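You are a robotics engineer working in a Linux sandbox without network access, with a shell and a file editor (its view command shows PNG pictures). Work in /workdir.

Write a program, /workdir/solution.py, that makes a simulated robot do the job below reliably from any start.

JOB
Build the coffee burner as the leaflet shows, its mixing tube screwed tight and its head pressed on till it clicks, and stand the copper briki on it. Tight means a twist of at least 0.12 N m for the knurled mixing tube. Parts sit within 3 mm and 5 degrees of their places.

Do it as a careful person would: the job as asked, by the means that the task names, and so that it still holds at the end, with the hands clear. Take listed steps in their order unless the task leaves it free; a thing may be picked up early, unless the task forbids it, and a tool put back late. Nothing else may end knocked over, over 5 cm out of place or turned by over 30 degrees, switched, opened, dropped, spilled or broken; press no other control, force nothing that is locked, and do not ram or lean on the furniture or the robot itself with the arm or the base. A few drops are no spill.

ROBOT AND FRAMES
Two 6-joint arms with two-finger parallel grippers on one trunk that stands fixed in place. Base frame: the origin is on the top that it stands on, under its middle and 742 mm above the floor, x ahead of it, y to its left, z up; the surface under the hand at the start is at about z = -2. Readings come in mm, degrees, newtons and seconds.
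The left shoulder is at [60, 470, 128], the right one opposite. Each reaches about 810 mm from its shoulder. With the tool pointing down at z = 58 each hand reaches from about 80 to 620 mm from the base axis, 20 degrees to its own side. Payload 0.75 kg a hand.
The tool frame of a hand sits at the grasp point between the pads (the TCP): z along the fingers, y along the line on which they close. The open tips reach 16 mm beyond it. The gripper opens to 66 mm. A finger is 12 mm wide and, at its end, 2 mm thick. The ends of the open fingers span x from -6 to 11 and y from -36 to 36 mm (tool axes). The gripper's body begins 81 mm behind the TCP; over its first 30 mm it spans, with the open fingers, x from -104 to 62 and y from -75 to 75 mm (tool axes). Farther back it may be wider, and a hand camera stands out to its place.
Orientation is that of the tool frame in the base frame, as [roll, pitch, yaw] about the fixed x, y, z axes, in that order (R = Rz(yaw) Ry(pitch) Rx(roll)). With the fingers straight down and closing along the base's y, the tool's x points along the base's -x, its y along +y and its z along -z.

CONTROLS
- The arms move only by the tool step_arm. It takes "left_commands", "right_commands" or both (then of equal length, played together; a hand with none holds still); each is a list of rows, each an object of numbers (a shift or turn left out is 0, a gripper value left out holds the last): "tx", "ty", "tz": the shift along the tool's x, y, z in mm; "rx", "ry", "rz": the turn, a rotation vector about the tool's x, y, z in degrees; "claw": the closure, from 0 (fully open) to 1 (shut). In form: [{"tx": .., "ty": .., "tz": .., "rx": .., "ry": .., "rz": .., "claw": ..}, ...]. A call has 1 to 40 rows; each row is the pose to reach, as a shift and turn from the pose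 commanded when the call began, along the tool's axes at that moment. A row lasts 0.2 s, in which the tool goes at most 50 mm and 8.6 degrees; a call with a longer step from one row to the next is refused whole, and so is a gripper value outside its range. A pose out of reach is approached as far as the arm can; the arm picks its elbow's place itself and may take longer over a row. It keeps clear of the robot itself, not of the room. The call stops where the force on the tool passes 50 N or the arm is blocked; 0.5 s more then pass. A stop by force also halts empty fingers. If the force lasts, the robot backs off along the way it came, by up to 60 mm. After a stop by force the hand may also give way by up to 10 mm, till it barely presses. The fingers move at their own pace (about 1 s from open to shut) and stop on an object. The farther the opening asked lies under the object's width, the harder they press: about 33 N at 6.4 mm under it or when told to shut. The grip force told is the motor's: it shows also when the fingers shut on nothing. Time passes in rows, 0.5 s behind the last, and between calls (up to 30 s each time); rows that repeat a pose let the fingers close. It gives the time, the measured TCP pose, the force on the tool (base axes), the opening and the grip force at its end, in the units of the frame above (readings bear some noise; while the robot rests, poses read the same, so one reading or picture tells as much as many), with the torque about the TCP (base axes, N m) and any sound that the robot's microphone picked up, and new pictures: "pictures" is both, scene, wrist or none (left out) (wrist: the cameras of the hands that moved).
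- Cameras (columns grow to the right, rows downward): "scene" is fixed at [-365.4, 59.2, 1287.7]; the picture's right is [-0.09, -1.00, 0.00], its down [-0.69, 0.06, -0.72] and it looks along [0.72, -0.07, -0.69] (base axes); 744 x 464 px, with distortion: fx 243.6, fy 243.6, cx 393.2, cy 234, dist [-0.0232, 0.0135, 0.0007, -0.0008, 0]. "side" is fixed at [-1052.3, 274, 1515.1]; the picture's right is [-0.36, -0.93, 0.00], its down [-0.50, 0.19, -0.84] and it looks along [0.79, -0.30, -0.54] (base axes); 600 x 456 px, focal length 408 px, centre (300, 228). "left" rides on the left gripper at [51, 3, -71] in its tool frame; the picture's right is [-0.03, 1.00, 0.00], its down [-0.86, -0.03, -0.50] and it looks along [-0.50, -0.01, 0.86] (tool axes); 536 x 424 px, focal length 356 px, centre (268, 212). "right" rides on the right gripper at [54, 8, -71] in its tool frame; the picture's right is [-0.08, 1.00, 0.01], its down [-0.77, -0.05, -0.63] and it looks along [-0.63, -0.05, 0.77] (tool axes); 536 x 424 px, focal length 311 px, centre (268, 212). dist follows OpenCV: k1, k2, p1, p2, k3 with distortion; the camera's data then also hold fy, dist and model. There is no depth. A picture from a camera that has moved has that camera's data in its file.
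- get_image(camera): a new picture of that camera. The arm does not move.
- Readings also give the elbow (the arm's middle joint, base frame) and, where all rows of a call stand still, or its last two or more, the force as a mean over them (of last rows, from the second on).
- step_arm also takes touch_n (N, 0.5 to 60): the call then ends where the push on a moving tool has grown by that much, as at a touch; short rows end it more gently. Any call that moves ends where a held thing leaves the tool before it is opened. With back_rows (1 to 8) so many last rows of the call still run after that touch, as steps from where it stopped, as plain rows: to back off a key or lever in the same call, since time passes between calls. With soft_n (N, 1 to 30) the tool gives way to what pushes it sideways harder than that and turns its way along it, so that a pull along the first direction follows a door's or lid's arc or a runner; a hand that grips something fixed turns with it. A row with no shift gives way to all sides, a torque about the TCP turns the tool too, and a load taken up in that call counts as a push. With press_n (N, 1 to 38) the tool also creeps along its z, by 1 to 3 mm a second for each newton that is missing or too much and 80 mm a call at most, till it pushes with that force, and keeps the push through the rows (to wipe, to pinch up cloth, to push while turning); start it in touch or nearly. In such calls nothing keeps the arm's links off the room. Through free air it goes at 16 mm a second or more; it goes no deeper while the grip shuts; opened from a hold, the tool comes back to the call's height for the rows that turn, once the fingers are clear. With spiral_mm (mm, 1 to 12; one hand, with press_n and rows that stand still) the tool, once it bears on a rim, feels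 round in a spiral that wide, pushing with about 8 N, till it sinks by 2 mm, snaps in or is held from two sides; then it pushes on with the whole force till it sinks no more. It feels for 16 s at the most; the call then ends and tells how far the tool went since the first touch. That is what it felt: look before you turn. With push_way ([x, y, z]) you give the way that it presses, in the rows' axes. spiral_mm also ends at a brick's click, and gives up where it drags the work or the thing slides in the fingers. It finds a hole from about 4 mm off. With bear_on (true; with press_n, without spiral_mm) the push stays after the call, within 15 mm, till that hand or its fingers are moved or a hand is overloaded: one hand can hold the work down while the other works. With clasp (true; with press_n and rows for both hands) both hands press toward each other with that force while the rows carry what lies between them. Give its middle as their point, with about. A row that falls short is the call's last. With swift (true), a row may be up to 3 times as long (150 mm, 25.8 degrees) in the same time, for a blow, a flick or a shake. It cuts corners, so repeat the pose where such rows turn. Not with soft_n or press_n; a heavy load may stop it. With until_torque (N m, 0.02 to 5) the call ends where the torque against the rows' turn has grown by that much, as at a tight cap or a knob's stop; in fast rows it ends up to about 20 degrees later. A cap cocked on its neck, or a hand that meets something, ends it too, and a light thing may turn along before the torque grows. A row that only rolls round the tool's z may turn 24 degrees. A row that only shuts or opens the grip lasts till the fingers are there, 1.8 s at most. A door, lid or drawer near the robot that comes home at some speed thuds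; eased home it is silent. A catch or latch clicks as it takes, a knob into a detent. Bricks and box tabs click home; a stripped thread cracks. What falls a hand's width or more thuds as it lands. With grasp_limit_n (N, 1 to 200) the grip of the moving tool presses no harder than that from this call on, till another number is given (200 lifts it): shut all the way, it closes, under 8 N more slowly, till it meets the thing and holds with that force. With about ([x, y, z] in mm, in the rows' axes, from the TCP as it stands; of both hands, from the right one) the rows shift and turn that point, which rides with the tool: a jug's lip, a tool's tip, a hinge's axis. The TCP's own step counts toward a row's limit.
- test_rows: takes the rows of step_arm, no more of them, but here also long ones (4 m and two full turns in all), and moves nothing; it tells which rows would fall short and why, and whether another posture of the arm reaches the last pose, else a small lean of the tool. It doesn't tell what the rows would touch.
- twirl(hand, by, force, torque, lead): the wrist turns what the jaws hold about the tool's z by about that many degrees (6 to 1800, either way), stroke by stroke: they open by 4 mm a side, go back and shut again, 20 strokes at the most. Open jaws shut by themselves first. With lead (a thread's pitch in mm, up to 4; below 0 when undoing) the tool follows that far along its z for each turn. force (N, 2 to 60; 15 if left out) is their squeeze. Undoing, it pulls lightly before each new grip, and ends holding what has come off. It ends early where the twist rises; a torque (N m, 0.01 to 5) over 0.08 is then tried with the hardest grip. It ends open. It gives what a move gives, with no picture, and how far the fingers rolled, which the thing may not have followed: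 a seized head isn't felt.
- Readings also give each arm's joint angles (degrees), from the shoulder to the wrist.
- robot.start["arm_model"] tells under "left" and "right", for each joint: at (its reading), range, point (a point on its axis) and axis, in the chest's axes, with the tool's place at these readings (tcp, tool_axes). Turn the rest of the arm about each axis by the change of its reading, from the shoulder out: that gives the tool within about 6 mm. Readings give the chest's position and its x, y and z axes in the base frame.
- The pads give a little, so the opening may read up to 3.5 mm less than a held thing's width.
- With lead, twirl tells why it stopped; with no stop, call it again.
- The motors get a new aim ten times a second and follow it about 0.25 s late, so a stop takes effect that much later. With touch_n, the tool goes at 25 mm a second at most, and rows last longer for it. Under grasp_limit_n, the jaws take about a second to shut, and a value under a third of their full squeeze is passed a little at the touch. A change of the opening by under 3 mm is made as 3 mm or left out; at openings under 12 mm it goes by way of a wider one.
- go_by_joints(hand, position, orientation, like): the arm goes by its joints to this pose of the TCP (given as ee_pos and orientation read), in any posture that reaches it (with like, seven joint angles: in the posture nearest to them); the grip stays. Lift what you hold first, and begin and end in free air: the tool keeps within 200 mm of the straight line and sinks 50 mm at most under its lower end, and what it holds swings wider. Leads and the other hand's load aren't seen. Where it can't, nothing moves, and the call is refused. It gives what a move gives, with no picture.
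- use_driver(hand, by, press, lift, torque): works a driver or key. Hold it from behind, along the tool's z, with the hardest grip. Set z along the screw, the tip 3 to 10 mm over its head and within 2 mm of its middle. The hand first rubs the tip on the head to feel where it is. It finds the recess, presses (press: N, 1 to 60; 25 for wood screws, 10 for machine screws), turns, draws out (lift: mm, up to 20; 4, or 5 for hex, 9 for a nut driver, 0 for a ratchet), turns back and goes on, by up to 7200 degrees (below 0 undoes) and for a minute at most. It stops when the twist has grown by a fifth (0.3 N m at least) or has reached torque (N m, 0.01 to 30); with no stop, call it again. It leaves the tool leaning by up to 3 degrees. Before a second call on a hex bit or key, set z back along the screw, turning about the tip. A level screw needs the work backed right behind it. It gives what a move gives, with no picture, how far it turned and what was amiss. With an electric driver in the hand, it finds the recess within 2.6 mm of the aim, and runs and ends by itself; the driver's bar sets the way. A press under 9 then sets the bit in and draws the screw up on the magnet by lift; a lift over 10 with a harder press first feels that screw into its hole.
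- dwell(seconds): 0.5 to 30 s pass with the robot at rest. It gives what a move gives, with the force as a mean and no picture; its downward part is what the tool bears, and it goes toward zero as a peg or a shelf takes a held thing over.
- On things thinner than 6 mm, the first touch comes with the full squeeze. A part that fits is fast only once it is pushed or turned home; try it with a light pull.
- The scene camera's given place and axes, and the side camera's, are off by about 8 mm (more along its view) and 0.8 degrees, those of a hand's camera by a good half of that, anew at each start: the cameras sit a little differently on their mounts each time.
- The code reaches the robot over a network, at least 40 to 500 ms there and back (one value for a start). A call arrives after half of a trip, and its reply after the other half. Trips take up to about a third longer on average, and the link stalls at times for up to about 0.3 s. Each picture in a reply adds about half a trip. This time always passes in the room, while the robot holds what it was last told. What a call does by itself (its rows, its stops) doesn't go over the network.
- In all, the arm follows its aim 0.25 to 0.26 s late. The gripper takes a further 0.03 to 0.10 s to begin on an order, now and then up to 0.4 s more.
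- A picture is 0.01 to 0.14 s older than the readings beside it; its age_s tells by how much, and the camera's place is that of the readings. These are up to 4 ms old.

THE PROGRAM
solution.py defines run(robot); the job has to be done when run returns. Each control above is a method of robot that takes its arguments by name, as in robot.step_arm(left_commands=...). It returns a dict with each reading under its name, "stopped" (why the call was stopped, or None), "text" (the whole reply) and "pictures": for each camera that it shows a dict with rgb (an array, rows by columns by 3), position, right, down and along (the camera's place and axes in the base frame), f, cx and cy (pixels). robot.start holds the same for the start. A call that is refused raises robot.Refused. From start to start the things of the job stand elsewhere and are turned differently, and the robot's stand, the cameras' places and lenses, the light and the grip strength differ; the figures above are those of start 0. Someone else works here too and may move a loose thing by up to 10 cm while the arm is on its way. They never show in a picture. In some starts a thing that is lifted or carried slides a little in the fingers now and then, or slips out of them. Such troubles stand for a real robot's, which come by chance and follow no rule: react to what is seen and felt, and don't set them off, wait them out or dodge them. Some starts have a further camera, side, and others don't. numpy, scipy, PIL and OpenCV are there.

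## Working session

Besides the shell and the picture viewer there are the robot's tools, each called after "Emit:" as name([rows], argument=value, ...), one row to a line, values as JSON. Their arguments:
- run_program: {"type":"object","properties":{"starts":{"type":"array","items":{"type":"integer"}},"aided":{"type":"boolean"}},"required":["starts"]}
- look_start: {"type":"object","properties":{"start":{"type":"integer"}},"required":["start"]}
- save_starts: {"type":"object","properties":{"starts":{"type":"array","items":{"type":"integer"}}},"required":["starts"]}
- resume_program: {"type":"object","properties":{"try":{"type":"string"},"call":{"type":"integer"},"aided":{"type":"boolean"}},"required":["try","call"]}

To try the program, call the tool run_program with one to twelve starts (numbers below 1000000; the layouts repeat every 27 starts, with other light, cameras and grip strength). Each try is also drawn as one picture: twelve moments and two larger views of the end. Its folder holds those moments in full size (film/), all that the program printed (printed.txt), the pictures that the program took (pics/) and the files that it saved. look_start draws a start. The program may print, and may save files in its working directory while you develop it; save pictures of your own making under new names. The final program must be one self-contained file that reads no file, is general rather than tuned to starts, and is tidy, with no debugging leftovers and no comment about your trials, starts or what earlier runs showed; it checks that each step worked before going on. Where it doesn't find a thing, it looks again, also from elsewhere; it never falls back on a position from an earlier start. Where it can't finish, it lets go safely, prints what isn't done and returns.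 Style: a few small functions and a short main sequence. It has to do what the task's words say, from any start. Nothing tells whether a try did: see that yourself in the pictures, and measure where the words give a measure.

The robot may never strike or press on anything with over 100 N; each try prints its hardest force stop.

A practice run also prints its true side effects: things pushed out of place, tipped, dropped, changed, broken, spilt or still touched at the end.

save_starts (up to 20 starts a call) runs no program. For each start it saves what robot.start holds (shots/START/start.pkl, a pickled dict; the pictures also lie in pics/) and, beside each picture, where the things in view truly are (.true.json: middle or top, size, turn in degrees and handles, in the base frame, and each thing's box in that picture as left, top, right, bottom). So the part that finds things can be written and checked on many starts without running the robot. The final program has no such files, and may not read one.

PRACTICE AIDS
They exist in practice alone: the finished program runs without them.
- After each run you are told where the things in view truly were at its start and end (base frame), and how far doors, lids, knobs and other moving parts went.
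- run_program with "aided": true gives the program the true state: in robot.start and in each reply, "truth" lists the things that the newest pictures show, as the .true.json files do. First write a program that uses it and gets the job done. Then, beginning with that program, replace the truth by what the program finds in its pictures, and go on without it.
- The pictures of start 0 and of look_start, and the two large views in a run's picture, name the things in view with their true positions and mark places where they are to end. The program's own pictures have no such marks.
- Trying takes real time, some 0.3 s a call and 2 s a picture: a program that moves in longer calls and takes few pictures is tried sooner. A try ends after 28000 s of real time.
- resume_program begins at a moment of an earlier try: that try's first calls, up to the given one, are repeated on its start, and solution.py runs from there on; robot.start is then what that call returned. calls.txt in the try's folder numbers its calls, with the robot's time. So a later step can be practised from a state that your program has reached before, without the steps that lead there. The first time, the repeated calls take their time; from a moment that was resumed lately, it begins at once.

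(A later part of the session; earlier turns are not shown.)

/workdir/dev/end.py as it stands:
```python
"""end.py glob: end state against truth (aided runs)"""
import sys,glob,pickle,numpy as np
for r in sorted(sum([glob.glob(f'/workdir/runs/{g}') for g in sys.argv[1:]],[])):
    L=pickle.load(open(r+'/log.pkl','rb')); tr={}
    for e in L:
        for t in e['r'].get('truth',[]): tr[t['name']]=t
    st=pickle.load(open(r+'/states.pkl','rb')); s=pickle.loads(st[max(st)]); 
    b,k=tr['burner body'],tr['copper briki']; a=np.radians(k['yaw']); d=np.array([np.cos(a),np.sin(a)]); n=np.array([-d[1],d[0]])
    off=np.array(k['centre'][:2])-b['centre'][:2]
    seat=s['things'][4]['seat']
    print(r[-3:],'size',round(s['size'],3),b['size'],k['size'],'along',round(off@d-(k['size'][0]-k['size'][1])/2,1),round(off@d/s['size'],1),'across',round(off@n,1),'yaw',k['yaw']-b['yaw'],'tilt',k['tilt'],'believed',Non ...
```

```bash
cd /workdir; ls; ls src; ls runs | tail -12; sed -n '/== .* briki/,$p' runs/063_start343/out.txt | cut -c1-220 | head -80
```

```text
build.sh
dev
mont.py
pics
runs
shots
solution.py
src
src_030
src_035
src_042
src_044
src_051
src_056
src_058
src_061
src_063
src_old_015
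start0
tmp
a_geo.py
b_shapes.py
c_vis.py
d_arm.py
e_bench.py
f_find.py
g_plan.py
h_skill.py
i_main.py
x_dev.py
y_exp.py
061_start333
061_start334
061_start335
062_start334
063_start336
063_start337
063_start338
063_start339
063_start340
063_start341
063_start342
063_start343
== #596 briki cost 2.7 right lean 25 w 52.3 to [200.7   38.11 149.46]
   #601 look briki 0.82 [-1.23 -2.6   0.83] [-0.   -0.02  2.1 ] 1.0
   #605 down [ 0.04 -0.38 -0.59 -0.02  0.04  0.15]
   #606 grip 51.5 -0.8
   #610 in hand briki 0.58 [-0.21  0.02  0.44] [ 0.    0.23 -0.53]
   #612 look body 0.8 [-0.16  2.57  1.62] [0.05 0.08 0.38] 1
   #612 in hand briki 0.64 [-0.02  0.26  0.02] [ 0.25 -0.    0.07]
   #616 over [0.19 0.36 2.34] [-0.11 -0.11 -0.14]
   sunk 0
      #617 land -0.4 [0.38 0.12]
      #618 land -0.2 [0.5  0.23]
   #625 look body 0.84 [-0.54 -1.58 -0.47] [-0.03  0.01 -0.3 ] 1
   #625 look briki 0.78 [ 1.34  2.9  -0.17] [ 0.05  0.   -1.28] 0.93
   seat briki [ 2.46 -2.04 -0.17 -0.01 -0.05 -1.28]
== #625 briki nudge 0.5 left 0.0
   #631 look briki 0.93 [ 0.14 -0.32  0.43] [ 0.05 -0.02  0.39] 0.62
   #635 down [-0.53 -0.03 -0.46 -0.04  0.   -0.12]
   #636 grip 53.0 0.7
   #639 over [ 0.46 -0.27  3.47] [-0.   -0.09  0.06]
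   sunk 0
      #640 land -0.1 [ 0.92 -0.17]
      #641 land -0.0 [ 1.13 -0.52]
   #649 look body 0.93 [ 0.39 -0.75 -0.31] [ 0.01  0.03 -0.26] 1
   #649 look briki 0.55 [ 1.   -0.13  0.96] [-0.04  0.1  -0.04] 1
   seat briki [-0.38 -0.94  0.96  0.1   0.01 -0.04]
The burner is built and the briki is on it.
calls 651 cpu 85
```

```bash
cd /workdir; wc -l src/*; python dev/end.py '063*' | cut -c1-250; python dev/bk.py '063*' | cut -c1-200
```

```text
  129 src/a_geo.py
  120 src/b_shapes.py
  127 src/c_vis.py
  145 src/d_arm.py
  228 src/e_bench.py
  339 src/f_find.py
  185 src/g_plan.py
  349 src/h_skill.py
   42 src/i_main.py
  149 src/x_dev.py
    3 src/y_exp.py
 1816 total
336 size 1.021 [126.0, 126.0, 114.0] [141.0, 59.0, 89.0] along 1.1 41.2 across -0.7 yaw 0.0 tilt 1 believed [  1.1  -0.7 163.1] {'foot_top_z': [154.0, 245.0]}
337 size 1.01 [125.0, 125.0, 113.0] [139.0, 58.0, 88.0] along -0.7 39.4 across -1.0 yaw 0.0 tilt 0 believed [ -0.2  -0.8 160. ] {'foot_top_z': [155.0, 244.0]}
338 size 1.024 [127.0, 127.0, 114.0] [141.0, 59.0, 89.0] along 0.2 40.3 across 0.0 yaw -1.0 tilt 1 believed [-6.000e-01  1.000e-01  1.628e+02] {'foot_top_z': [153.0, 245.0]}
339 size 0.976 [121.0, 121.0, 109.0] [135.0, 57.0, 85.0] along 2.0 42.0 across 0.7 yaw 0.0 tilt 0 believed [  0.9   0.2 155.6] {'foot_top_z': [152.0, 237.0]}
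340 size 1.08 [134.0, 134.0, 121.0] [149.0, 63.0, 94.0] along 0.2 40.0 across 0.1 yaw 0.0 tilt 0 believed [-1.000e-01  2.000e-01  1.716e+02] {'foot_top_z': [164.0, 258.0]}
341 size 1.018 [126.0, 126.0, 114.0] [141.0, 59.0, 89.0] along 0.7 40.9 across 0.2 yaw 0.0 tilt 0 believed [  0.3   0.2 161.5] {'foot_top_z': [153.0, 241.0]}
342 size 1.014 [125.0, 125.0, 113.0] [140.0, 59.0, 88.0] along 1.0 40.9 across 0.3 yaw 3.0 tilt 0 believed [ 1.400e+00 -1.000e-01  1.604e+02] {'foot_top_z': [159.0, 247.0]}
343 size 1.006 [124.0, 124.0, 112.0] [139.0, 58.0, 87.0] along -0.2 40.1 across 1.4 yaw -239.0 tilt 0 believed [ -0.4  -0.9 160.8] {'foot_top_z': [151.0, 239.0]}
19 err mean [0.21 0.13] sd [0.56 0.63] cam slope -0.12197184440540068 cam sd [0.17 0.16] [-0.05  0.04]
end 8 [0.61 0.13] [0.77 0.71] [0.9 1.  1.2 1.4 1.4 2.1]
nudges [1 4 1 2]
7 slope -0.02 rms [2.07 1.63 1.1  2.1 ]
5 slope -0.27 rms [1.53 2.75 1.18 1.35]
```

```bash
cd /workdir; grep -n -i 'briki' runs/063_start343/out.txt | cut -c1-220 | head -30; ls runs/063_start343; cat src/f_find.py
```

```text
8:   search briki 0.83 [ 104.32 -319.88  -10.09] [0. 0. 1.]
17:   truth {'burner body': ([207.0, 38.0, 47.0], 109.0, 0), 'flame cap': ([35.0, 98.0, -3.0], 148.0, 0), 'pot rest': ([110.0, -105.0, 30.0], -96.0, 0), 'copper briki': ([145.0, -317.0, 35.0], 9.0, 0), 'knurled mixing tu
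197:== #596 briki cost 2.7 right lean 25 w 52.3 to [200.7   38.11 149.46]
198:   #601 look briki 0.82 [-1.23 -2.6   0.83] [-0.   -0.02  2.1 ] 1.0
201:   #610 in hand briki 0.58 [-0.21  0.02  0.44] [ 0.    0.23 -0.53]
203:   #612 in hand briki 0.64 [-0.02  0.26  0.02] [ 0.25 -0.    0.07]
209:   #625 look briki 0.78 [ 1.34  2.9  -0.17] [ 0.05  0.   -1.28] 0.93
210:   seat briki [ 2.46 -2.04 -0.17 -0.01 -0.05 -1.28]
211:== #625 briki nudge 0.5 left 0.0
212:   #631 look briki 0.93 [ 0.14 -0.32  0.43] [ 0.05 -0.02  0.39] 0.62
220:   #649 look briki 0.55 [ 1.   -0.13  0.96] [-0.04  0.1  -0.04] 1
221:   seat briki [-0.38 -0.94  0.96  0.1   0.01 -0.04]
222:The burner is built and the briki is on it.
calls.txt
film
film.png
fits.pkl
log.pkl
out.txt
pics
printed.txt
solution.py
states.pkl
# ---------------------------------------------------------------- finding things

Looks = namedtuple('Looks', 'tint girth levels ways good sure')
WHITE, DARK, BRASS, COPPER = (-1, 0, 2), (-1, 0, 0.3), (0.5, 0.4, -1), (1, -0.5, -0.5)
ON_SIDE = [turn @ rot('y', np.pi / 2) @ up(-20) for turn in turns(16)]
ON_FACE = [turn @ rot('x', s * np.pi / 2) @ up(-40) for turn in turns(24) for s in (1, -1)]
ON_HANDLE = [turn @ rot('x', s * 1.6) @ rot('z', s * -0.21) @ up(-30) for turn in turns(16) for s in (1, -1)]
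# For each kind: the weights of red, green and blue that set it off from the table, the widest patch of that tint
# (pixels) and the heights at which to seek it, the ways in which it may rest on the table, and the shares of its
# outline that make a good match and a sure one.
LOOKS = {'body': Looks(WHITE, 401, [91], turns(16), 0.45, 0.54),
         'leaflet': Looks(WHITE, 601, [5], [rot('z', angle) for angle in np.linspace(-0.9, 0.9, 37)], 0, 0),
         'briki': Looks(COPPER, 201, [10, 35, 50], turns(16) + ON_HANDLE, 0.45, 0.57),
         'cap': Looks(DARK, 71, [10], turns(1), 0.55, 0.72),
         'head': Looks(WHITE, 71, [14], turns(1), 0.42, 0.56),
         'rack': Looks(DARK, 41, [30, 48, 66], turns(36), 0.45, 0.57),
         'tube': Looks(BRASS, 61, [11], ON_SIDE, 0.42, 0.58),
         'rest': Looks(DARK, 31, [2], ON_FACE, 0.55, 0.75)}
GRID = box(range(-140, 560, 4), range(-560, 560, 4), [0]).reshape(-1, 280, 3)
LOOKOUTS = [(10, 160, 320), (45, 160, 320), (80, 160, 320), (112, 160, 320),
            (106, 270, 290), (82, 340, 280), (62, 340, 280), (40, 270, 300)]


def survey(bench, arm):
    """Pictures of the arm's half of the table from high above it, each time from somewhat other places."""
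    pics = []
    if not arm.held:
        arm.set_opening(OPEN)
    for lookout in LOOKOUTS:
        bench.travel(arm, overhead(arm.hand, *lookout) + bench.rng.uniform(-1, 1, 6) * (0.08, 0, 0, 0, 0, 0.3))
        pics.append(arm.picture())
    return pics


def table_tone(pics):
    """The colour that fills most of the space between the arms."""
    tones = []
    for pic in pics:
        pixels = pic.project(apply(inv(pic.pose), box(range(0, 350, 20), range(-340, 340, 20), [0])))
        tones.append(sample(pic.colour, pixels)[sample(pic.free, pixels, cv2.INTER_NEAREST) > 0])
    return np.median(np.vstack(tones), 0)


def resting(thing, way):
    return up(-apply(way, thing.shape.corners)[:, 2].min()) @ way


def tint_field(bench, pics, thing, *unmasked):
    """A function that tells how much the thing's tint stands out at points in space, on average over the pictures."""
    looks, layers = LOOKS[thing.kind], []
    for pic in pics:
        scene = bench.scene(pic.arm, pic.pose, thing, *unmasked)
        free = pic.without([apply(T, piece) for shape, T in scene for piece in shape.pieces])
        tint = ((pic.colour - pic.arm.table_tone) @ np.float32(looks.tint)).clip(0)
        layers.append((pic, inv(pic.pose), free, cv2.morphologyEx(tint, cv2.MORPH_TOPHAT, np.ones([looks.girth] * 2))))

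    def field(points):
        total, count = 0, 0.3
        for pic, back, free, tint in layers:
            seen = apply(back, points)
            pixels = pic.project(seen)
            weight = sample(free, pixels, cv2.INTER_NEAREST) * (400 / norm(seen, axis=2)) ** 2
            total, count = total + weight * sample(tint, pixels), count + weight
        return total / count

    return field


def likelihood(thing, points):
    """A part is sought first near where it was last known to be, or else between the arms; the leaflet, ahead."""
    if thing.kind == 'leaflet':
        return points[..., 0] > 100
    if thing.pose is None:
        return 1 / (1 + (points[..., 1] / 500) ** 6)
    return 0.2 + 0.8 / (1 + (norm((points - thing.pose[:3, 3])[..., :2], axis=-1) / 220) ** 4)


def table_poses(bench, pics, thing):
    """For the three spots on the table where the thing's sections stand out most: its poses, the likeliest first."""
    shape, looks, field = thing.shape, LOOKS[thing.kind], tint_field(bench, pics, thing)
    ways = [resting(thing, way) for way in looks.ways]
    ring = 12 + 0.15 * (shape.high - shape.low)[:2].min()
    reach = int(norm(apply(ways[0], shape.corners)[:, :2], axis=1).max() + ring) // 4 * 4
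    steps, scores = range(-reach, reach + 1, 4), np.zeros((len(ways), *GRID.shape[:2]))
    for height in bench.size * np.array(looks.levels):
        tint = field(GRID + (bench.table + height) * UP)
        for way, score in zip(ways, scores):
            points = apply(inv(way), box(steps, steps, [height]))
            gap = np.where(points[:, 0] < 80, shape.gaps(points).min(1), np.inf).reshape(len(steps), -1)
            inside, around = gap < 2, (gap > 4) & (gap < ring)
            kernel = inside / max(1, inside.sum()) - around / around.sum()
            score += cv2.filter2D(tint, -1, kernel, borderType=cv2.BORDER_CONSTANT)
    scores *= likelihood(thing, GRID)
    for _ in range(3):
        near = norm(GRID - GRID.reshape(-1, 3)[scores.max(0).argmax()], axis=2) < 20
        spots, best = GRID[near][scores[:, near].argmax(1)], scores[:, near].max(1)
        print('      tint', round(best.max() / len(looks.levels), 1))  # DEBUG
        yield [frame(spots[k] + bench.table * UP) @ ways[k] for k in np.argsort(-best)]
        scores[:, cv2.dilate(near.astype(np.uint8), np.ones((7, 7))) > 0] = -np.inf


def odd_poses(bench, pics, thing, under):
    """The same for a thing that lies on or leans against another: poses of any tilt, jostled till they fit."""
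    field, rng, inner, outer = tint_field(bench, pics, thing, under), bench.rng, thing.shape.inner, thing.shape.outer
    cloud = np.vstack([inner, outer]) - inner.mean(0)
    space = np.vstack([GRID + (bench.table + height) * UP for height in range(2, 70, 8)])
    weight = likelihood(thing, space)
    if under is bench.body:
        space, weight = space + 93 * bench.size * UP, norm((space - under.pose[:3, 3])[..., :2], axis=2) < 60
    scores = cv2.blur(field(space), (5, 5)) * weight
    for _ in range(3):
        spot = space.reshape(-1, 3)[scores.argmax()]
        poses, best = np.c_[np.tile(spot, (150, 1)), rng.normal(0, 2, (150, 3))], np.zeros(150)
        for step in np.geomspace(10, 0.4, 200):
            new = poses + rng.normal(0, step, poses.shape) * np.repeat([1, 0.05], 3)
            points = cloud @ Rotation.from_rotvec(-new[:, 3:]).as_matrix() + new[:, None, :3]
            inside, outside = np.split(field(points), [len(inner)], axis=1)
            fits = (inside * (points[:, :len(inner), 2] > bench.table - 2)).mean(1) - outside.mean(1) / 4
            poses[fits > best], best = new[fits > best], np.maximum(fits, best)
        print('      odd tint', round(scores.max(), 1), round(best.max(), 1))  # DEBUG
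        yield [frame(p[:3], p[3:]) @ frame(-inner.mean(0)) for p in poses[np.argsort(-best)[:32:4]]]
        scores[norm(space - spot, axis=2) < 60] = 0


def sight(bench, pic, camera, thing, pose):
    """The share of a thing's outline that this picture would show with the camera at another pose."""
    T = inv(camera) @ pose
    seen = outline(thing.shape, pic, T, bench.scene(pic.arm, camera, thing))[0]
    return len(seen) / len(thing.shape.edges(inv(T)[:3, 3])[0])


def darkness(pic, thing, pose):
    """For a black part, how well it stands out darkly from its surroundings at this pose (0 to 1)."""
    pixels = pic.project(apply(inv(pic.pose) @ pose, thing.shape.inner))
    around = pixels + 20 * np.array([turn[:2, 0] for turn in turns(len(pixels))])
    inside, outside = [((sample(pic.colour, p) - pic.arm.table_tone) @ DARK > 25).mean() for p in (pixels, around)]
    return min(1, inside + 0.25, 1.8 - 1.3 * outside) if thing.kind in ('rest', 'cap') else 1


def plausibility(bench, thing, pose):
    """Lower for a pot rest at a pose inside something else or far from where it was, as dark edges may mimic one."""
    gaps = bench.gaps(apply(pose, thing.shape.inner), thing)
    return (gaps > -3).mean() * likelihood(thing, pose[:3, 3]) ** 0.4 if thing.kind == 'rest' else 1


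def best_match(bench, pics, thing, poses, doubt):
    """Fits these poses at one spot to the pictures that show it best. Gives the best mean score and its pose."""
    shares = np.array([np.mean([sight(bench, pic, pic.pose, thing, pose) for pose in poses[::5]]) for pic in pics])
    order = np.argsort(-shares ** 2 / [apart(pic.pose, poses[0]) for pic in pics])
    pics = [pics[k] for k in order if shares[k] > 0.5 * shares.max()]
    if shares.max() < 0.2:
        return 0, poses[0]

    def rate(pose, count):
        middle = frame(apply(pose, thing.shape.pieces[0].mean(0)))
        cov = spread(pose, (doubt, doubt, doubt / 3, doubt / 500, doubt / 500, 0.13), middle)
        fits = [bench.match(pic, thing, pose, cov) for pic in pics[:count]]
        best = max(fits, key=lambda f: f[2])[0]
        level = frame((*best[:2, 3], pose[2, 3]), unframe(best @ inv(pose))[3:] * UP) @ frame(-pose[:3, 3]) @ pose
        scores = [score * darkness(pic, thing, T) for pic, (T, _, score) in zip(pics, fits)]
        return np.mean(scores) * plausibility(bench, thing, level), level

    finalists = sorted((rate(pose, 2) for pose in poses), key=lambda r: -r[0])[:5]
    return max((rate(pose, 5) for _, pose in finalists), key=lambda r: r[0])


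def search(bench, pics, thing, places=(), doubt=5):
    """Finds a thing at one of these places, or else anywhere: the first clear match, or the best fair one."""
    looks, best = LOOKS[thing.kind], (0, None)
    fallen = thing.taken_from is not None or thing.kind == 'rest'
    odd = [odd_poses(bench, pics, thing, under) for under in (bench.rack, bench.body) if fallen]
    for poses in chain([[pose] for pose in places if pose is not None], table_poses(bench, pics, thing), *odd):
        found = best_match(bench, pics, thing, poses, doubt)
        print('   search', thing.kind, round(found[0], 2), found[1][:3, 3], found[1][2, :3])  # DEBUG
        best = max(best, found, key=lambda match: match[0])
        if best[0] > looks.sure:
            break
    if best[0] < looks.good - 0.08:
        raise Trouble(f'the {thing.kind} is not found')
    thing.lost = False
    bench.set_pose(thing, best[1])


def find_knob(bench, pics):
    """Turns the body's pose by quarter turns till its dark knob is on the side where the pictures show it."""
    def contrast(pic, pose):
        across = bench.size * box((67, 71), (-10, 0, 10), [81.5])
        pixels = pic.project(apply(inv(pic.pose) @ pose @ rot('z', -np.pi / 4), across))
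        left, knob, right = sample(pic.colour, pixels).reshape(2, 3, 3).mean((0, 2))
        return max(0, min(left, right) - knob) * sample(pic.free, pixels, cv2.INTER_NEAREST).all()

    poses = [bench.body.pose @ turn for turn in turns(4)]
    print('   knob', [round(sum(contrast(pic, pose) for pic in pics)) for pose in poses])  # DEBUG
    bench.set_pose(bench.body, max(poses, key=lambda pose: sum(contrast(pic, pose) for pic in pics)))


def look(bench, pic, thing, sigmas, axes=None):
    """Updates a thing's pose from a picture or, if that does not show it well, from others taken nearby."""
    arm, middle, failed = pic.arm, apply(thing.pose, thing.shape.pieces[0].mean(0)), []
    enough, face = (0.35, UP / 110) if thing is bench.body else (0.8, thing.pose[:3, 1] / 60)

    def merit(q):
        camera = forward(arm.hand, q) @ arm.eye
        face_on = abs((camera[:3, 3] - middle) @ face) if thing.kind in ('body', 'rest') else 1
        novelty = min([1] + [apart(camera, other) / 100 for other in failed])
        return min(1, face_on, sight(bench, pic, camera, thing, thing.pose) / enough) * novelty

    while len(failed) < 3:
        if failed or merit(arm.q) < 0.6:
            postures = bench.viewpoints(arm, middle, (150, 220), 0.25)
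            bench.travel(arm, max(postures or [arm.q], key=lambda q: merit(q) - 0.12 * unlike(q, arm.q)))
            pic = arm.picture()
        pose, _, score = bench.match(pic, thing, thing.pose, spread(thing.pose, sigmas, axes))
        print(f'   #{pic.n} look', thing.kind, round(score, 2), pose[:3, 3] - thing.pose[:3, 3], np.degrees(unframe(pose @ inv(thing.pose))[3:]), round(merit(arm.q), 2))  # DEBUG
        if score > LOOKS[thing.kind].good:
            bench.set_pose(thing, pose)
            return pic
        failed.append(pic.pose)
    thing.lost = True
    raise Trouble(f'the {thing.kind} is not seen where it should be')


def look_for_neck(bench, pic):
    """Turns the tube's pose end for end if that fits the picture clearly better."""
    tube = bench.tube
    poses = tube.pose, tube.pose @ up(34 * bench.size) @ rot('x', np.pi)
    (as_thought, _), (turned, pose) = [best_match(bench, [pic], tube, [pose], 3) for pose in poses]
    print('   neck', round(as_thought, 2), round(turned, 2))  # DEBUG
    if turned > as_thought + 0.08:
        tube.pose = pose


def look_in_hand(bench, pic):
    """Sees how the held thing has settled between the fingers."""
    thing = pic.arm.held
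    covs = [spread(thing.pose, (1.5, 0.4, slide, 0.008, turn, 0.03), pic.arm.pose @ up(8))
            for slide, turn in ((1.5, 0.025), (6, 0.06))]
    settled, slid = [bench.match(pic, thing, thing.pose, cov) for cov in covs]
    pose, _, score = slid if slid[2] > settled[2] + 0.075 else settled
    print(f'   #{pic.n} in hand', thing.kind, round(score, 2), pose[:3, 3] - thing.pose[:3, 3], np.degrees(unframe(pose @ inv(thing.pose))[3:]))  # DEBUG
    if score > 0.25:
        bench.set_pose(thing, pose)


def look_at_body(bench, pic, turn=0.04):
    return look(bench, pic, bench.body, (4, 4, 1, 0.003, 0.003, turn), bench.body.pose @ up(100))


def body_raised(bench, pic, height):
    """Tells whether the picture shows the body about so high off the table rather than on it."""
    body, high = bench.body, up(height) @ bench.body.pose
    down, raised = [bench.match(pic, body, T, spread(T, (5, 5, 80 * tilt, tilt, tilt, 0.06), T @ up(95)))[2]
                    for T, tilt in ((body.pose, 0.02), (high, 0.06))]
    print(f'   #{pic.n} raised', round(down, 2), round(raised, 2))  # DEBUG
    return raised > max(0.6, down + 0.15) and sight(bench, pic, pic.pose, body, high) > 0.15


def look_from_above(bench, arm, thing):
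    """Looks at the body from nearly straight above, so that the picture shows much of this thing."""
    top, pic = apply(bench.body.pose, 95 * UP), arm.picture()

    def fault(q):
        camera = forward(arm.hand, q) @ arm.eye
        return norm(camera[:2, 3] - top[:2]) - 300 * sight(bench, pic, camera, thing, thing.pose)

    bench.travel(arm, min(bench.viewpoints(arm, top, (240, 300)) or [arm.q], key=fault))
    return look_at_body(bench, arm.picture(), 0.15)


def shows(bench, pic, part):
    """Tells whether a black part is still where it was put."""
    pose, _, score = bench.match(pic, part, part.pose, spread(part.pose, (1.5, 1.5, 1.5, 0.02, 0.02, 0.02)))
    print('   shows', part.kind, round(score, 2), round(darkness(pic, part, pose), 2))  # DEBUG
    return score > 0.3 and darkness(pic, part, pose) > 0.42


def find_rack(bench, pics):
    """Finds the rack together with the pot rests that stand in it."""
    rack, racked = bench.rack, [rest for rest in bench.rests if rest.slot is not None]
    pieces = rack.shape.pieces + [piece + rest.slot for rest in racked for piece in rest.shape.pieces]
    whole = Thing('rack', Shape(pieces, step=3), rack.pose)
    for rest in racked:
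        rest.pose = None
    try:
        search(bench, pics, whole, [rack.pose])
    except Trouble:
        if rack.pose is None:
            raise
    rack.pose, rack.lost = whole.pose, False
    for rest in racked:
        rest.pose = rack.pose @ frame(rest.slot)


def find_leaflet(bench, pics):
    bench.leaflet.pose = next(table_poses(bench, pics, bench.leaflet))[0]


def find_lost(bench):
    """Searches the table for all that is not known to be in its place."""
    bench.rack.lost |= any(rest.lost for rest in bench.rests) and any(rest.slot is not None for rest in bench.rests)
    missing = [thing for thing in bench.kit if thing.lost]
    if not missing:
        return
    pics = bench.overview or [pic for arm in bench.arms for pic in survey(bench, arm)]
    bench.overview = []
    find_leaflet(bench, pics)
    try:
        for thing in missing:
            if thing is bench.rack:
                find_rack(bench, pics)
            else:
                search(bench, pics, thing, [thing.pose, thing.taken_from, *[T for T, _ in sockets_for(bench, thing)]])
            if thing is bench.body:
                find_knob(bench, pics)
    except Trouble:
        for thing in missing:  # the one that is not found may have been taken for another
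            thing.lost = True
        raise
    report(bench, pics)  # DEBUG


def get_bearings(bench):
    """Looks over the table, finds the body and calibrates the cameras and the arms."""
    pics = []
    for arm in bench.arms:
        own = survey(bench, arm)
        calibrate_eye(arm, own)
        arm.table_tone = table_tone(own)
        pics += own
    search(bench, pics, bench.body, doubt=18)
    find_leaflet(bench, pics)
    find_knob(bench, pics + calibrate(bench))
    for rest, y in zip(bench.rests, (-54, -18, 18, 54)):
        rest.slot = bench.size * np.array([0, y, 5])
    for thing in bench.kit:
        thing.lost = thing.pose is None and thing.slot is None
    bench.overview = pics
```

```bash
cd /workdir; cat src/a_geo.py src/b_shapes.py src/c_vis.py
```

```text
"""Builds the coffee burner (tube, head, cap, four pot rests) and stands the briki on it.

Lengths are in mm and angles in radians. A pose is a 4 x 4 matrix in the base frame.
"""
from collections import namedtuple
from functools import lru_cache
from itertools import chain, product

import cv2
import numpy as np
from numpy.linalg import inv, norm
from scipy.linalg import block_diag
from scipy.optimize import least_squares
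from scipy.spatial import ConvexHull
from scipy.spatial.transform import Rotation


class Trouble(Exception):
    """A step did not work out."""


# ---------------------------------------------------------------- geometry

UP = np.array([0.0, 0.0, 1.0])


def frame(shift=(0, 0, 0), turn=None):
    T = np.eye(4)
    T[:3, 3] = shift
    if turn is not None:
        T[:3, :3] = Rotation.from_rotvec(np.array(turn, float)).as_matrix()
    return T


def unframe(T):
    return np.r_[T[:3, 3], Rotation.from_matrix(T[:3, :3]).as_rotvec()]


def rot(axis, angle):
    i, j = {'x': (1, 2), 'y': (2, 0), 'z': (0, 1)}[axis]
    T = np.eye(4)
    T[i, i] = T[j, j] = np.cos(angle)
    T[j, i] = np.sin(angle)
    T[i, j] = -T[j, i]
    return T


def up(height):
    return frame(height * UP)


def turns(n):
    return [rot('z', 2 * np.pi * k / n) for k in range(n)]


def apply(T, points):
    return np.asarray(points, float) @ T[:3, :3].T + T[:3, 3]


def apart(A, B):
    return norm(A[:3, 3] - B[:3, 3])


def spread(pose, sigmas, axes=None):
    """Covariance of a pose that may shift along and turn about `axes` (by default those of the base)."""
    T = inv(pose) @ (frame(pose[:3, 3]) if axes is None else axes)
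    R = T[:3, :3]
    A = np.block([[R, np.cross(T[:3, 3], R.T).T], [np.zeros((3, 3)), R]]) * sigmas
    return A @ A.T


# ---------------------------------------------------------------- kinematics

SIDE = {'left': -1.0, 'right': 1.0}
UPPER, FORE, TOOL, CRANK = 305.9, 300.0, 199.8, np.radians(11.22)
LOWEST, HIGHEST = np.radians([[-170, -90, 25, -165, 12, -168], [170, 67, 147, 165, 122, 168]])


def shoulder(hand):
    return np.array([60.0, -470.0 * SIDE[hand], 128.0])


def upper_arm(hand, q):
    return frame(shoulder(hand)) @ rot('z', q[0]) @ rot('y', q[1] + CRANK)


def forward(hand, q):
    forearm = upper_arm(hand, q) @ up(UPPER) @ rot('y', q[2] - CRANK) @ up(FORE)
    return forearm @ rot('z', q[3]) @ rot('y', q[4]) @ rot('z', q[5]) @ up(TOOL)


def inverse(hand, T):
    w = T[:3, 3] - TOOL * T[:3, 2] - shoulder(hand)
    bend = np.arccos(min(1, (w @ w - UPPER ** 2 - FORE ** 2) / (2 * UPPER * FORE)))
    lean = np.arctan2(np.hypot(w[0], w[1]), w[2]) - np.arctan2(FORE * np.sin(bend), UPPER + FORE * np.cos(bend))
    waist = np.arctan2(w[1], w[0])
    M = (rot('z', waist) @ rot('y', lean + bend)).T @ T
    return np.array([waist, lean - CRANK, bend + CRANK, np.arctan2(M[1, 2], M[0, 2]),
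                     np.arctan2(np.hypot(M[0, 2], M[1, 2]), M[2, 2]), np.arctan2(M[2, 1], -M[2, 0])])


def jacobian(hand, q, point):
    """How a point that rides with the tool shifts and turns per radian of each joint."""
    back = inv(forward(hand, q)) @ frame(point)
    return np.array([unframe(frame(-point) @ forward(hand, q + e) @ back) for e in 1e-5 * np.eye(6)]).T / 1e-5


def read_pose(reply, hand):
    turn = Rotation.from_euler('xyz', reply[hand + '_orientation'], degrees=True)
    return frame(reply[hand + '_ee_pos'], turn.as_rotvec())


def read_joints(reply, hand):
    """The joint readings, which come rounded, sharpened with the pose reading."""
    s = SIDE[hand]
    q = np.radians(np.delete(reply[hand + '_joint angles'], 2) * [s, 1, 1, s, 1, s])
    T, F = read_pose(reply, hand), forward(hand, q)
    noise = np.repeat([0.2, 1e-3], 3)
    miss = np.r_[T[:3, 3] - F[:3, 3], unframe(T @ inv(F))[3:]] / noise
    J = jacobian(hand, q, T[:3, 3]) / noise[:, None]
    return q + np.linalg.solve(J.T @ J + np.eye(6) / 5e-4 ** 2, J.T @ miss)


def overhead(hand, swing, reach, height):
    """Joints for a hand that points down, swung toward the middle by so many degrees."""
    T = frame(shoulder(hand) * (1, 1, 0)) @ rot('z', np.radians(swing) * SIDE[hand]) @ frame((reach, 0, height))
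    return inverse(hand, T @ rot('y', np.pi + 0.15))


# ---------------------------------------------------------------- shapes

def lathe(*rings, sides=36):
    a = np.arange(sides) * 2 * np.pi / sides
    return np.vstack([np.c_[r * np.cos(a), r * np.sin(a), np.full(sides, z)] for r, z in rings])


def box(xs, ys, zs):
    return np.array(list(product(xs, ys, zs)), float)


class Shape:
    """A union of convex pieces, with points along the edges that a camera can see, and `inner` and `outer` ones.

    `rims` are the edges of hollows. `shade` tells whether the faces look darker (-1) or lighter (1) than
    what is behind them, or either (0); the first `bright` pieces have light tops.
    """

    def __init__(self, pieces, rims=(), bright=0, shade=-1, step=2.0, size=1.0):
        self.pieces = [size * p for p in pieces]
        self.corners = np.vstack(self.pieces)
        self.low, self.high = self.corners.min(0), self.corners.max(0)
        hulls = [ConvexHull(p) for p in self.pieces]
        self.planes = [np.unique(h.equations.round(5), axis=0) for h in hulls]
        cloud = np.random.default_rng(0).uniform(self.low, self.high, (2000, 3))
        gaps = self.gaps(cloud).min(1)
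        self.inner, self.outer = cloud[gaps < -1][:80], cloud[gaps > 4][:30]
        lines = []
        for rim in rims:
            normal = UP * np.sign(np.cross(rim[1] - rim[0], rim[2] - rim[1]))
            lines += [(size * a, size * b, normal, normal, -1, 1, -1) for a, b in zip(rim, np.roll(rim, -1, 0))]
        for k, h in enumerate(hulls):
            for i, j in zip(np.repeat(np.arange(h.nsimplex), 3), h.neighbors.ravel()):
                n1, n2 = h.equations[i, :3], h.equations[j, :3]
                a, b = h.points[np.intersect1d(h.simplices[i], h.simplices[j])]
                if n1 @ n2 < 0.9999 and np.cross(n1, n2) @ (b - a) > 0:
                    lines.append((a, b, n1, n2, *(1 if k < bright and n[2] > 0.9 else shade for n in (n1, n2)), k))
        rows = []
        for a, b, *faces in lines:
            n = max(1, round(norm(b - a) / step))
            rows += [np.hstack([a + (b - a) * (i + 0.5) / n, (b - a) / norm(b - a), *faces]) for i in range(n)]
        rows = np.array(rows)
        piece = rows[:, 14:]
        seam = (self.gaps(rows[:, :3]) < 0.02) & (piece != np.arange(len(pieces))) & (piece >= 0)
        crease = self.gaps(rows[:, :3] + 0.1 * (rows[:, 6:9] + rows[:, 9:12])) < 0
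        rows = rows[~seam.any(1) | crease.any(1)]
        self.points, self.along, self.n1, self.n2, self.shades, self.piece = np.split(rows, [3, 6, 9, 12, 14], axis=1)

    def gaps(self, points):
        """About how far each point lies outside each piece."""
        return np.array([(points @ p[:, :3].T + p[:, 3]).max(1) for p in self.planes]).T

    def hides(self, eye, points, grow=-0.05):
        hidden = np.zeros(len(points), bool)
        for p in self.planes:
            slope = (points - eye) @ p[:, :3].T + 1e-9
            t = (grow - p[:, :3] @ eye - p[:, 3]) / slope
            hidden |= np.where(slope < 0, t, 0).max(1) < np.minimum(np.where(slope > 0, t, 1).min(1), 1)
        return hidden

    def edges(self, eye):
        """The edge points seen from `eye`, their directions, and the signs of their steps in brightness and depth."""
        view = eye - self.points
        a, b = (view * self.n1).sum(1) > 0, (view * self.n2).sum(1) > 0
        step = np.sign(a * self.shades[:, 0] - b * self.shades[:, 1])
        side_on = norm(np.cross(self.along, view), axis=1) / norm(view, axis=1)  # foreshortened edges keep fewer points
        i = np.flatnonzero(((a != b) | (step != 0)) & (side_on > 0.25 + np.arange(len(view)) * 0.37 % 0.6))
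        i = i[~self.hides(eye, self.points[i]) | (self.piece[i, 0] < 0)]
        return self.points[i], self.along[i], np.c_[step, 1 * a - b][i]


def make_shapes(size):
    """The kit at a given scale. Each part has its origin under its foot."""
    socket = box((39.6, 60.4), (-5.45, 5.45), (91.4, 112))
    slot = np.array([(42, -3, 112), (58, -3, 112), (58, 3, 112), (42, 3, 112)])
    knob = apply(rot('z', -np.pi / 4) @ up(81.5) @ rot('y', np.pi / 2), lathe((5, 44), (5, 74), sides=12))
    body = [lathe((62.7, 88.6), (62.7, 93.4), sides=72), *[apply(t, socket) for t in turns(4)], knob,
            lathe((60, 0), (60, 4)), lathe((45, 3), (45, 88.6)), lathe((4.75, 91.4), (4.75, 101.3), sides=16)]
    arm = np.vstack([box([-7], (-2, 2), (58.3, 68.6)), box([-36], (-2, 2), (63.4, 68.6))])
    handle = apply(frame((24.2, 0, 49.8)) @ rot('y', 1.174), lathe((3.5, 0), (3.5, 90), sides=12))
    kit = {
        'body': dict(pieces=body, rims=[lathe((60.9, 93.4), sides=72)] + [apply(t, slot) for t in turns(4)],
                     bright=5, step=3),
        'tube': dict(pieces=[lathe((11, 0), (11, 32)), lathe((7.1, 32), (7.1, 38.8), (5.7, 40.2))],
                     rims=[lathe((5.1, 40.2)), lathe((6.5, 0))[::-1]], shade=0),
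        'head': dict(pieces=[lathe((21.2, 0), (21.2, 15), sides=48)], rims=[lathe((16.5, 15)), lathe((7.2, 9.1))],
                     bright=1, shade=0),
        'cap': dict(pieces=[lathe((21.8, 8), (21.8, 12.7), sides=64), lathe((15, 0), (15.5, 8))]),
        'rest': dict(pieces=[box((-7, 7), (-2, 2), (0, 68.6)), arm], step=1.5),
        'briki': dict(pieces=[lathe((22.7, 48.5), (27, 62.5)), lathe((27.2, 0), (28.7, 1.8), (22.7, 48.5)), handle],
                      rims=[lathe((24.2, 62.5))], bright=1, shade=0, step=2.5),
        'rack': dict(pieces=[box((-26, 26), (-70, 70), (0, 21))], step=3)}
    return {kind: Shape(**drawing, size=size) for kind, drawing in kit.items()}


def fingers(opening, length=54):
    tip, root = box((-1.6, 8.2), (0.05, 1.6), [15.5]), box((-21.2, 18.9), (5.46, 25.6), [-38.3])
    finger = np.vstack([tip, tip + (root - tip) * length / 54]) + (0, opening / 2, 0)
    return [finger, finger * (1, -1, 1)]


def hand_balls(opening):
    """Balls (x, y, z, radius) that fill the gripper, in the tool frame."""
    t = np.linspace(0, 1, 10)[:, None] ** 1.5
    balls = [(1 - t) * [x0, s * (opening / 2 + 1.5), 14, 2] + t * [x1, s * (opening / 2 + 19), -55, 13]
             for x0, x1 in ((0, -20), (7, 18)) for s in (1, -1)]
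    return np.vstack(balls + [(0, y, -95, 23) for y in (-56, -28, 0, 28, 56)]
                     + [(48, 0, -85, 20), (-82, 0, -127, 35), (-45, 0, -135, 25), (0, 0, -140, 38), (0, 0, -170, 38)])


OPEN = 66.0
TIP = np.array([3.3, 0, 15.5])  # the point between the finger tips, in the tool frame
OPEN_FINGERS = Shape(fingers(OPEN), step=1)
MAST = Shape([lathe((53, -10), (52, 45)), box((-35, 35), (-35, 35), (45, 60)), lathe((35, 60), (35, 98)),
              np.vstack([lathe((21, 98)), lathe((21, 650)) - (150, 0, 0)])], step=50)
PEDESTAL = Shape([lathe((100, -140), (100, -100), (72, -60), (72, 30)), box((-200, 105), (-105, 105), (-150, -142))],
                 step=50)
LEAFLET = Shape([np.vstack([box((0, 205), (-225, 225), [0]), box([102], (-225, 225), [282])])], shade=0, step=8)


# ---------------------------------------------------------------- fitting shapes to pictures

BLOOM = 0.5  # by how many pixels blur may swell or shrink an outline
BL = []  # DEBUG
NUDGES = [frame(e[:3], e[3:]) for e in 1e-4 * np.eye(6)]


def sample(image, pixels, mode=cv2.INTER_LINEAR):
    pixels = np.asarray(pixels, np.float32)
    values = cv2.remap(image, pixels.reshape(len(pixels), -1, 2), None, mode)
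    return values.reshape(pixels.shape[:-1] + image.shape[2:])


class Picture:
    """A picture from a hand's camera, and where its fingers leave it `free`."""

    def __init__(self, arm, data):
        self.arm, self.joints, self.opening = arm, arm.joints, arm.opening
        self.rgb = np.ascontiguousarray(data['rgb'])
        self.f = data['f']
        self.centre = np.array([data['cx'], data['cy']]) - 0.5
        self.colour = cv2.blur(np.log(self.rgb + np.float32(25)) * 100, (3, 3)).astype(np.int16)
        self.free = np.ones(self.rgb.shape[:2], np.uint8)

    @property
    def pose(self):
        return forward(self.arm.hand, self.joints + self.arm.offset) @ self.arm.eye

    def project(self, points):
        return points[..., :2] / np.maximum(points[..., 2:], 1.0) * self.f + self.centre

    def without(self, pieces):
        """What is left free by these convex pieces (camera frame)."""
        free = self.free.copy()
        for piece in pieces:
            cv2.fillConvexPoly(free, cv2.convexHull(self.project(piece).clip(-3e4, 3e4).astype(np.int32)), 0)
        return cv2.erode(free, np.ones((9, 9)), borderValue=0)

    def mask_fingers(self):
        self.free = self.without([apply(inv(self.arm.eye), finger) for finger in fingers(self.opening, 80)])


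@lru_cache(6)
def edge_maps(pic):
    """A picture's smoothed tones and, for each of twelve directions, each pixel's distance to such an edge."""
    tone = cv2.GaussianBlur(np.sqrt(pic.rgb + np.float32(60)) * 26, (0, 0), 0.7)
    gx, gy = cv2.Sobel(tone, -1, 1, 0), cv2.Sobel(tone, -1, 0, 1)
    way = np.arctan2(2 * (gx * gy).sum(2), (gx * gx - gy * gy).sum(2)) / 2
    plain = cv2.Canny(gx.astype(np.int16), gy.astype(np.int16), 28, 50, L2gradient=True) == 0
    masks = [plain | (np.abs(np.sin(way - k * np.pi / 12)) > 0.3) for k in range(12)]
    return tone, np.array([cv2.distanceTransform(m.astype(np.uint8), cv2.DIST_L2, 3) for m in masks], np.float16)


def outline(shape, pic, T, others=()):
    """Visible edge pixels of a shape at pose T (camera frame): normals, motion with the shape, brightness step."""
    points, along, step = shape.edges(inv(T)[:3, 3])
    seen = apply(T, points)
    pixels = pic.project(seen)
    tangent = pic.project(apply(T, points + 0.1 * along)) - pixels
    keep = (seen[:, 2] > 30) & (sample(pic.free, pixels, cv2.INTER_NEAREST) > 0)
    for other, pose in others:
        keep &= ~other.hides(inv(pose)[:3, 3], apply(inv(pose), seen), 1.0)
    normal = (tangent[:, ::-1] * [1, -1])[keep] / norm(tangent[keep], axis=1)[:, None]
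    flow = np.stack([(pic.project(apply(T @ nudge, points)) - pixels)[keep] / 1e-4 for nudge in NUDGES], -1)
    return pixels[keep], normal, flow, step[keep]


def edges_across(pic, pixels, normal, step, reach):
    """Offsets, credit (0 to 1) and contrast of the picture's edges along the normals of an outline."""
    s = np.arange(-reach - 1, reach + 1.1, 0.5)
    line = pixels[:, None] + s[:, None] * normal[:, None]
    tone = sum(sample(edge_maps(pic)[0], line + k * (normal[:, ::-1] * [1, -1])[:, None]) for k in (-1, 0, 1)) / 3
    rise = (tone[:, 3:] - tone[:, :-3]) / 1.5
    contrast = norm(rise * (rise * step[:, None, None] >= 0), axis=2)
    a, b, c = contrast[:, :-2], contrast[:, 1:-1], contrast[:, 2:]
    peak = (b > a) & (b >= c)
    offset = s[2:-3] + 0.25 + 0.25 * (c - a) / np.maximum(2 * b - a - c, 1e-6) * peak
    return offset, peak * b ** 3 / (b ** 3 + 9.0 ** 3), b


def snap(shape, pic, T, guess, cov, others):
    """Pulls an outline onto the nearest edges. Gives the pose, its information and how well each point matched."""
    prior = block_diag(inv(cov), 1 / BLOOM ** 2)
    for blur in (2.5, 1.5, 1.0, 0.7):
        pixels, normal, flow, steps = outline(shape, pic, T, others)
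        if len(pixels) < 12:
            return T, np.zeros((6, 6)), np.zeros(1)
        J = np.c_[np.einsum('ni,nij->nj', normal, flow), steps[:, 1]]
        offset, credit, contrast = edges_across(pic, pixels, normal, steps[:, 0], np.ceil(3 * blur))
        pull, change = prior[:, :6] @ unframe(inv(guess) @ T), np.zeros(7)
        for _ in range(4):
            near = credit * np.exp(-0.5 * ((offset - (J @ change)[:, None]) / blur) ** 2)
            aim = (near * contrast * offset).sum(1) / ((near * contrast).sum(1) + 1e-9)
            weighted = J.T * near.max(1) / (2 * blur) ** 2
            change = np.linalg.solve(weighted @ J + prior, weighted @ aim - pull)
        T = T @ frame(change[:3], change[3:6])
    BL[:] = [change[6]]  # DEBUG
    return T, (weighted @ J)[:6, :6], near.max(1)


def fit(shape, pic, guess, cov, others=()):
    """Searches round a guessed pose (camera frame) for a shape. Gives its pose, information and matched share."""
    pixels, normal, flow, _ = outline(shape, pic, guess, others)
    if len(pixels) < 12:
        return guess, np.zeros((6, 6)), 0.0
    rng, root = np.random.default_rng(0), np.linalg.cholesky(cov)
    some = rng.permutation(len(pixels))[:120]
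    way = np.round(np.arctan2(normal[some, 1], normal[some, 0]) * 12 / np.pi).astype(int) % 12
    flow = (flow[some] @ root).reshape(-1, 6)
    _, gain, axes = np.linalg.svd(flow / np.sqrt(len(some)), full_matrices=False)
    trials = 1.3 * rng.normal(size=(3000, 6))
    for blur in (5.0, 3.0, 1.5):
        moved = np.round(pixels[some] + (trials @ flow.T).reshape(len(trials), -1, 2)).astype(int)
        moved = moved.clip(0, np.array(pic.free.shape[::-1]) - 1)
        miss = edge_maps(pic)[1][way, moved[..., 1], moved[..., 0]].astype(np.float32) / blur
        best = trials[np.argsort(0.002 * (trials ** 2).sum(1) - (1 / (1 + miss ** 2)).mean(1))[:60]]
        jitter = (rng.normal(size=(1500, 6)) * 0.6 * blur / np.maximum(gain, blur)) @ axes
        trials = np.vstack([best, best.repeat(25, 0) + jitter])
    starts = [np.zeros(6)]
    for trial in best:
        if len(starts) < 5 and all(norm(gain * (axes @ (trial - s))) > 3 for s in starts):
            starts.append(trial)
    fits = [snap(shape, pic, guess @ frame(*np.split(root @ s, 2)), guess, cov, others) for s in starts]
    T, info, matched = max(fits, key=lambda f: (f[2] - 0.2).sum())
    return T, info, matched.mean()
```

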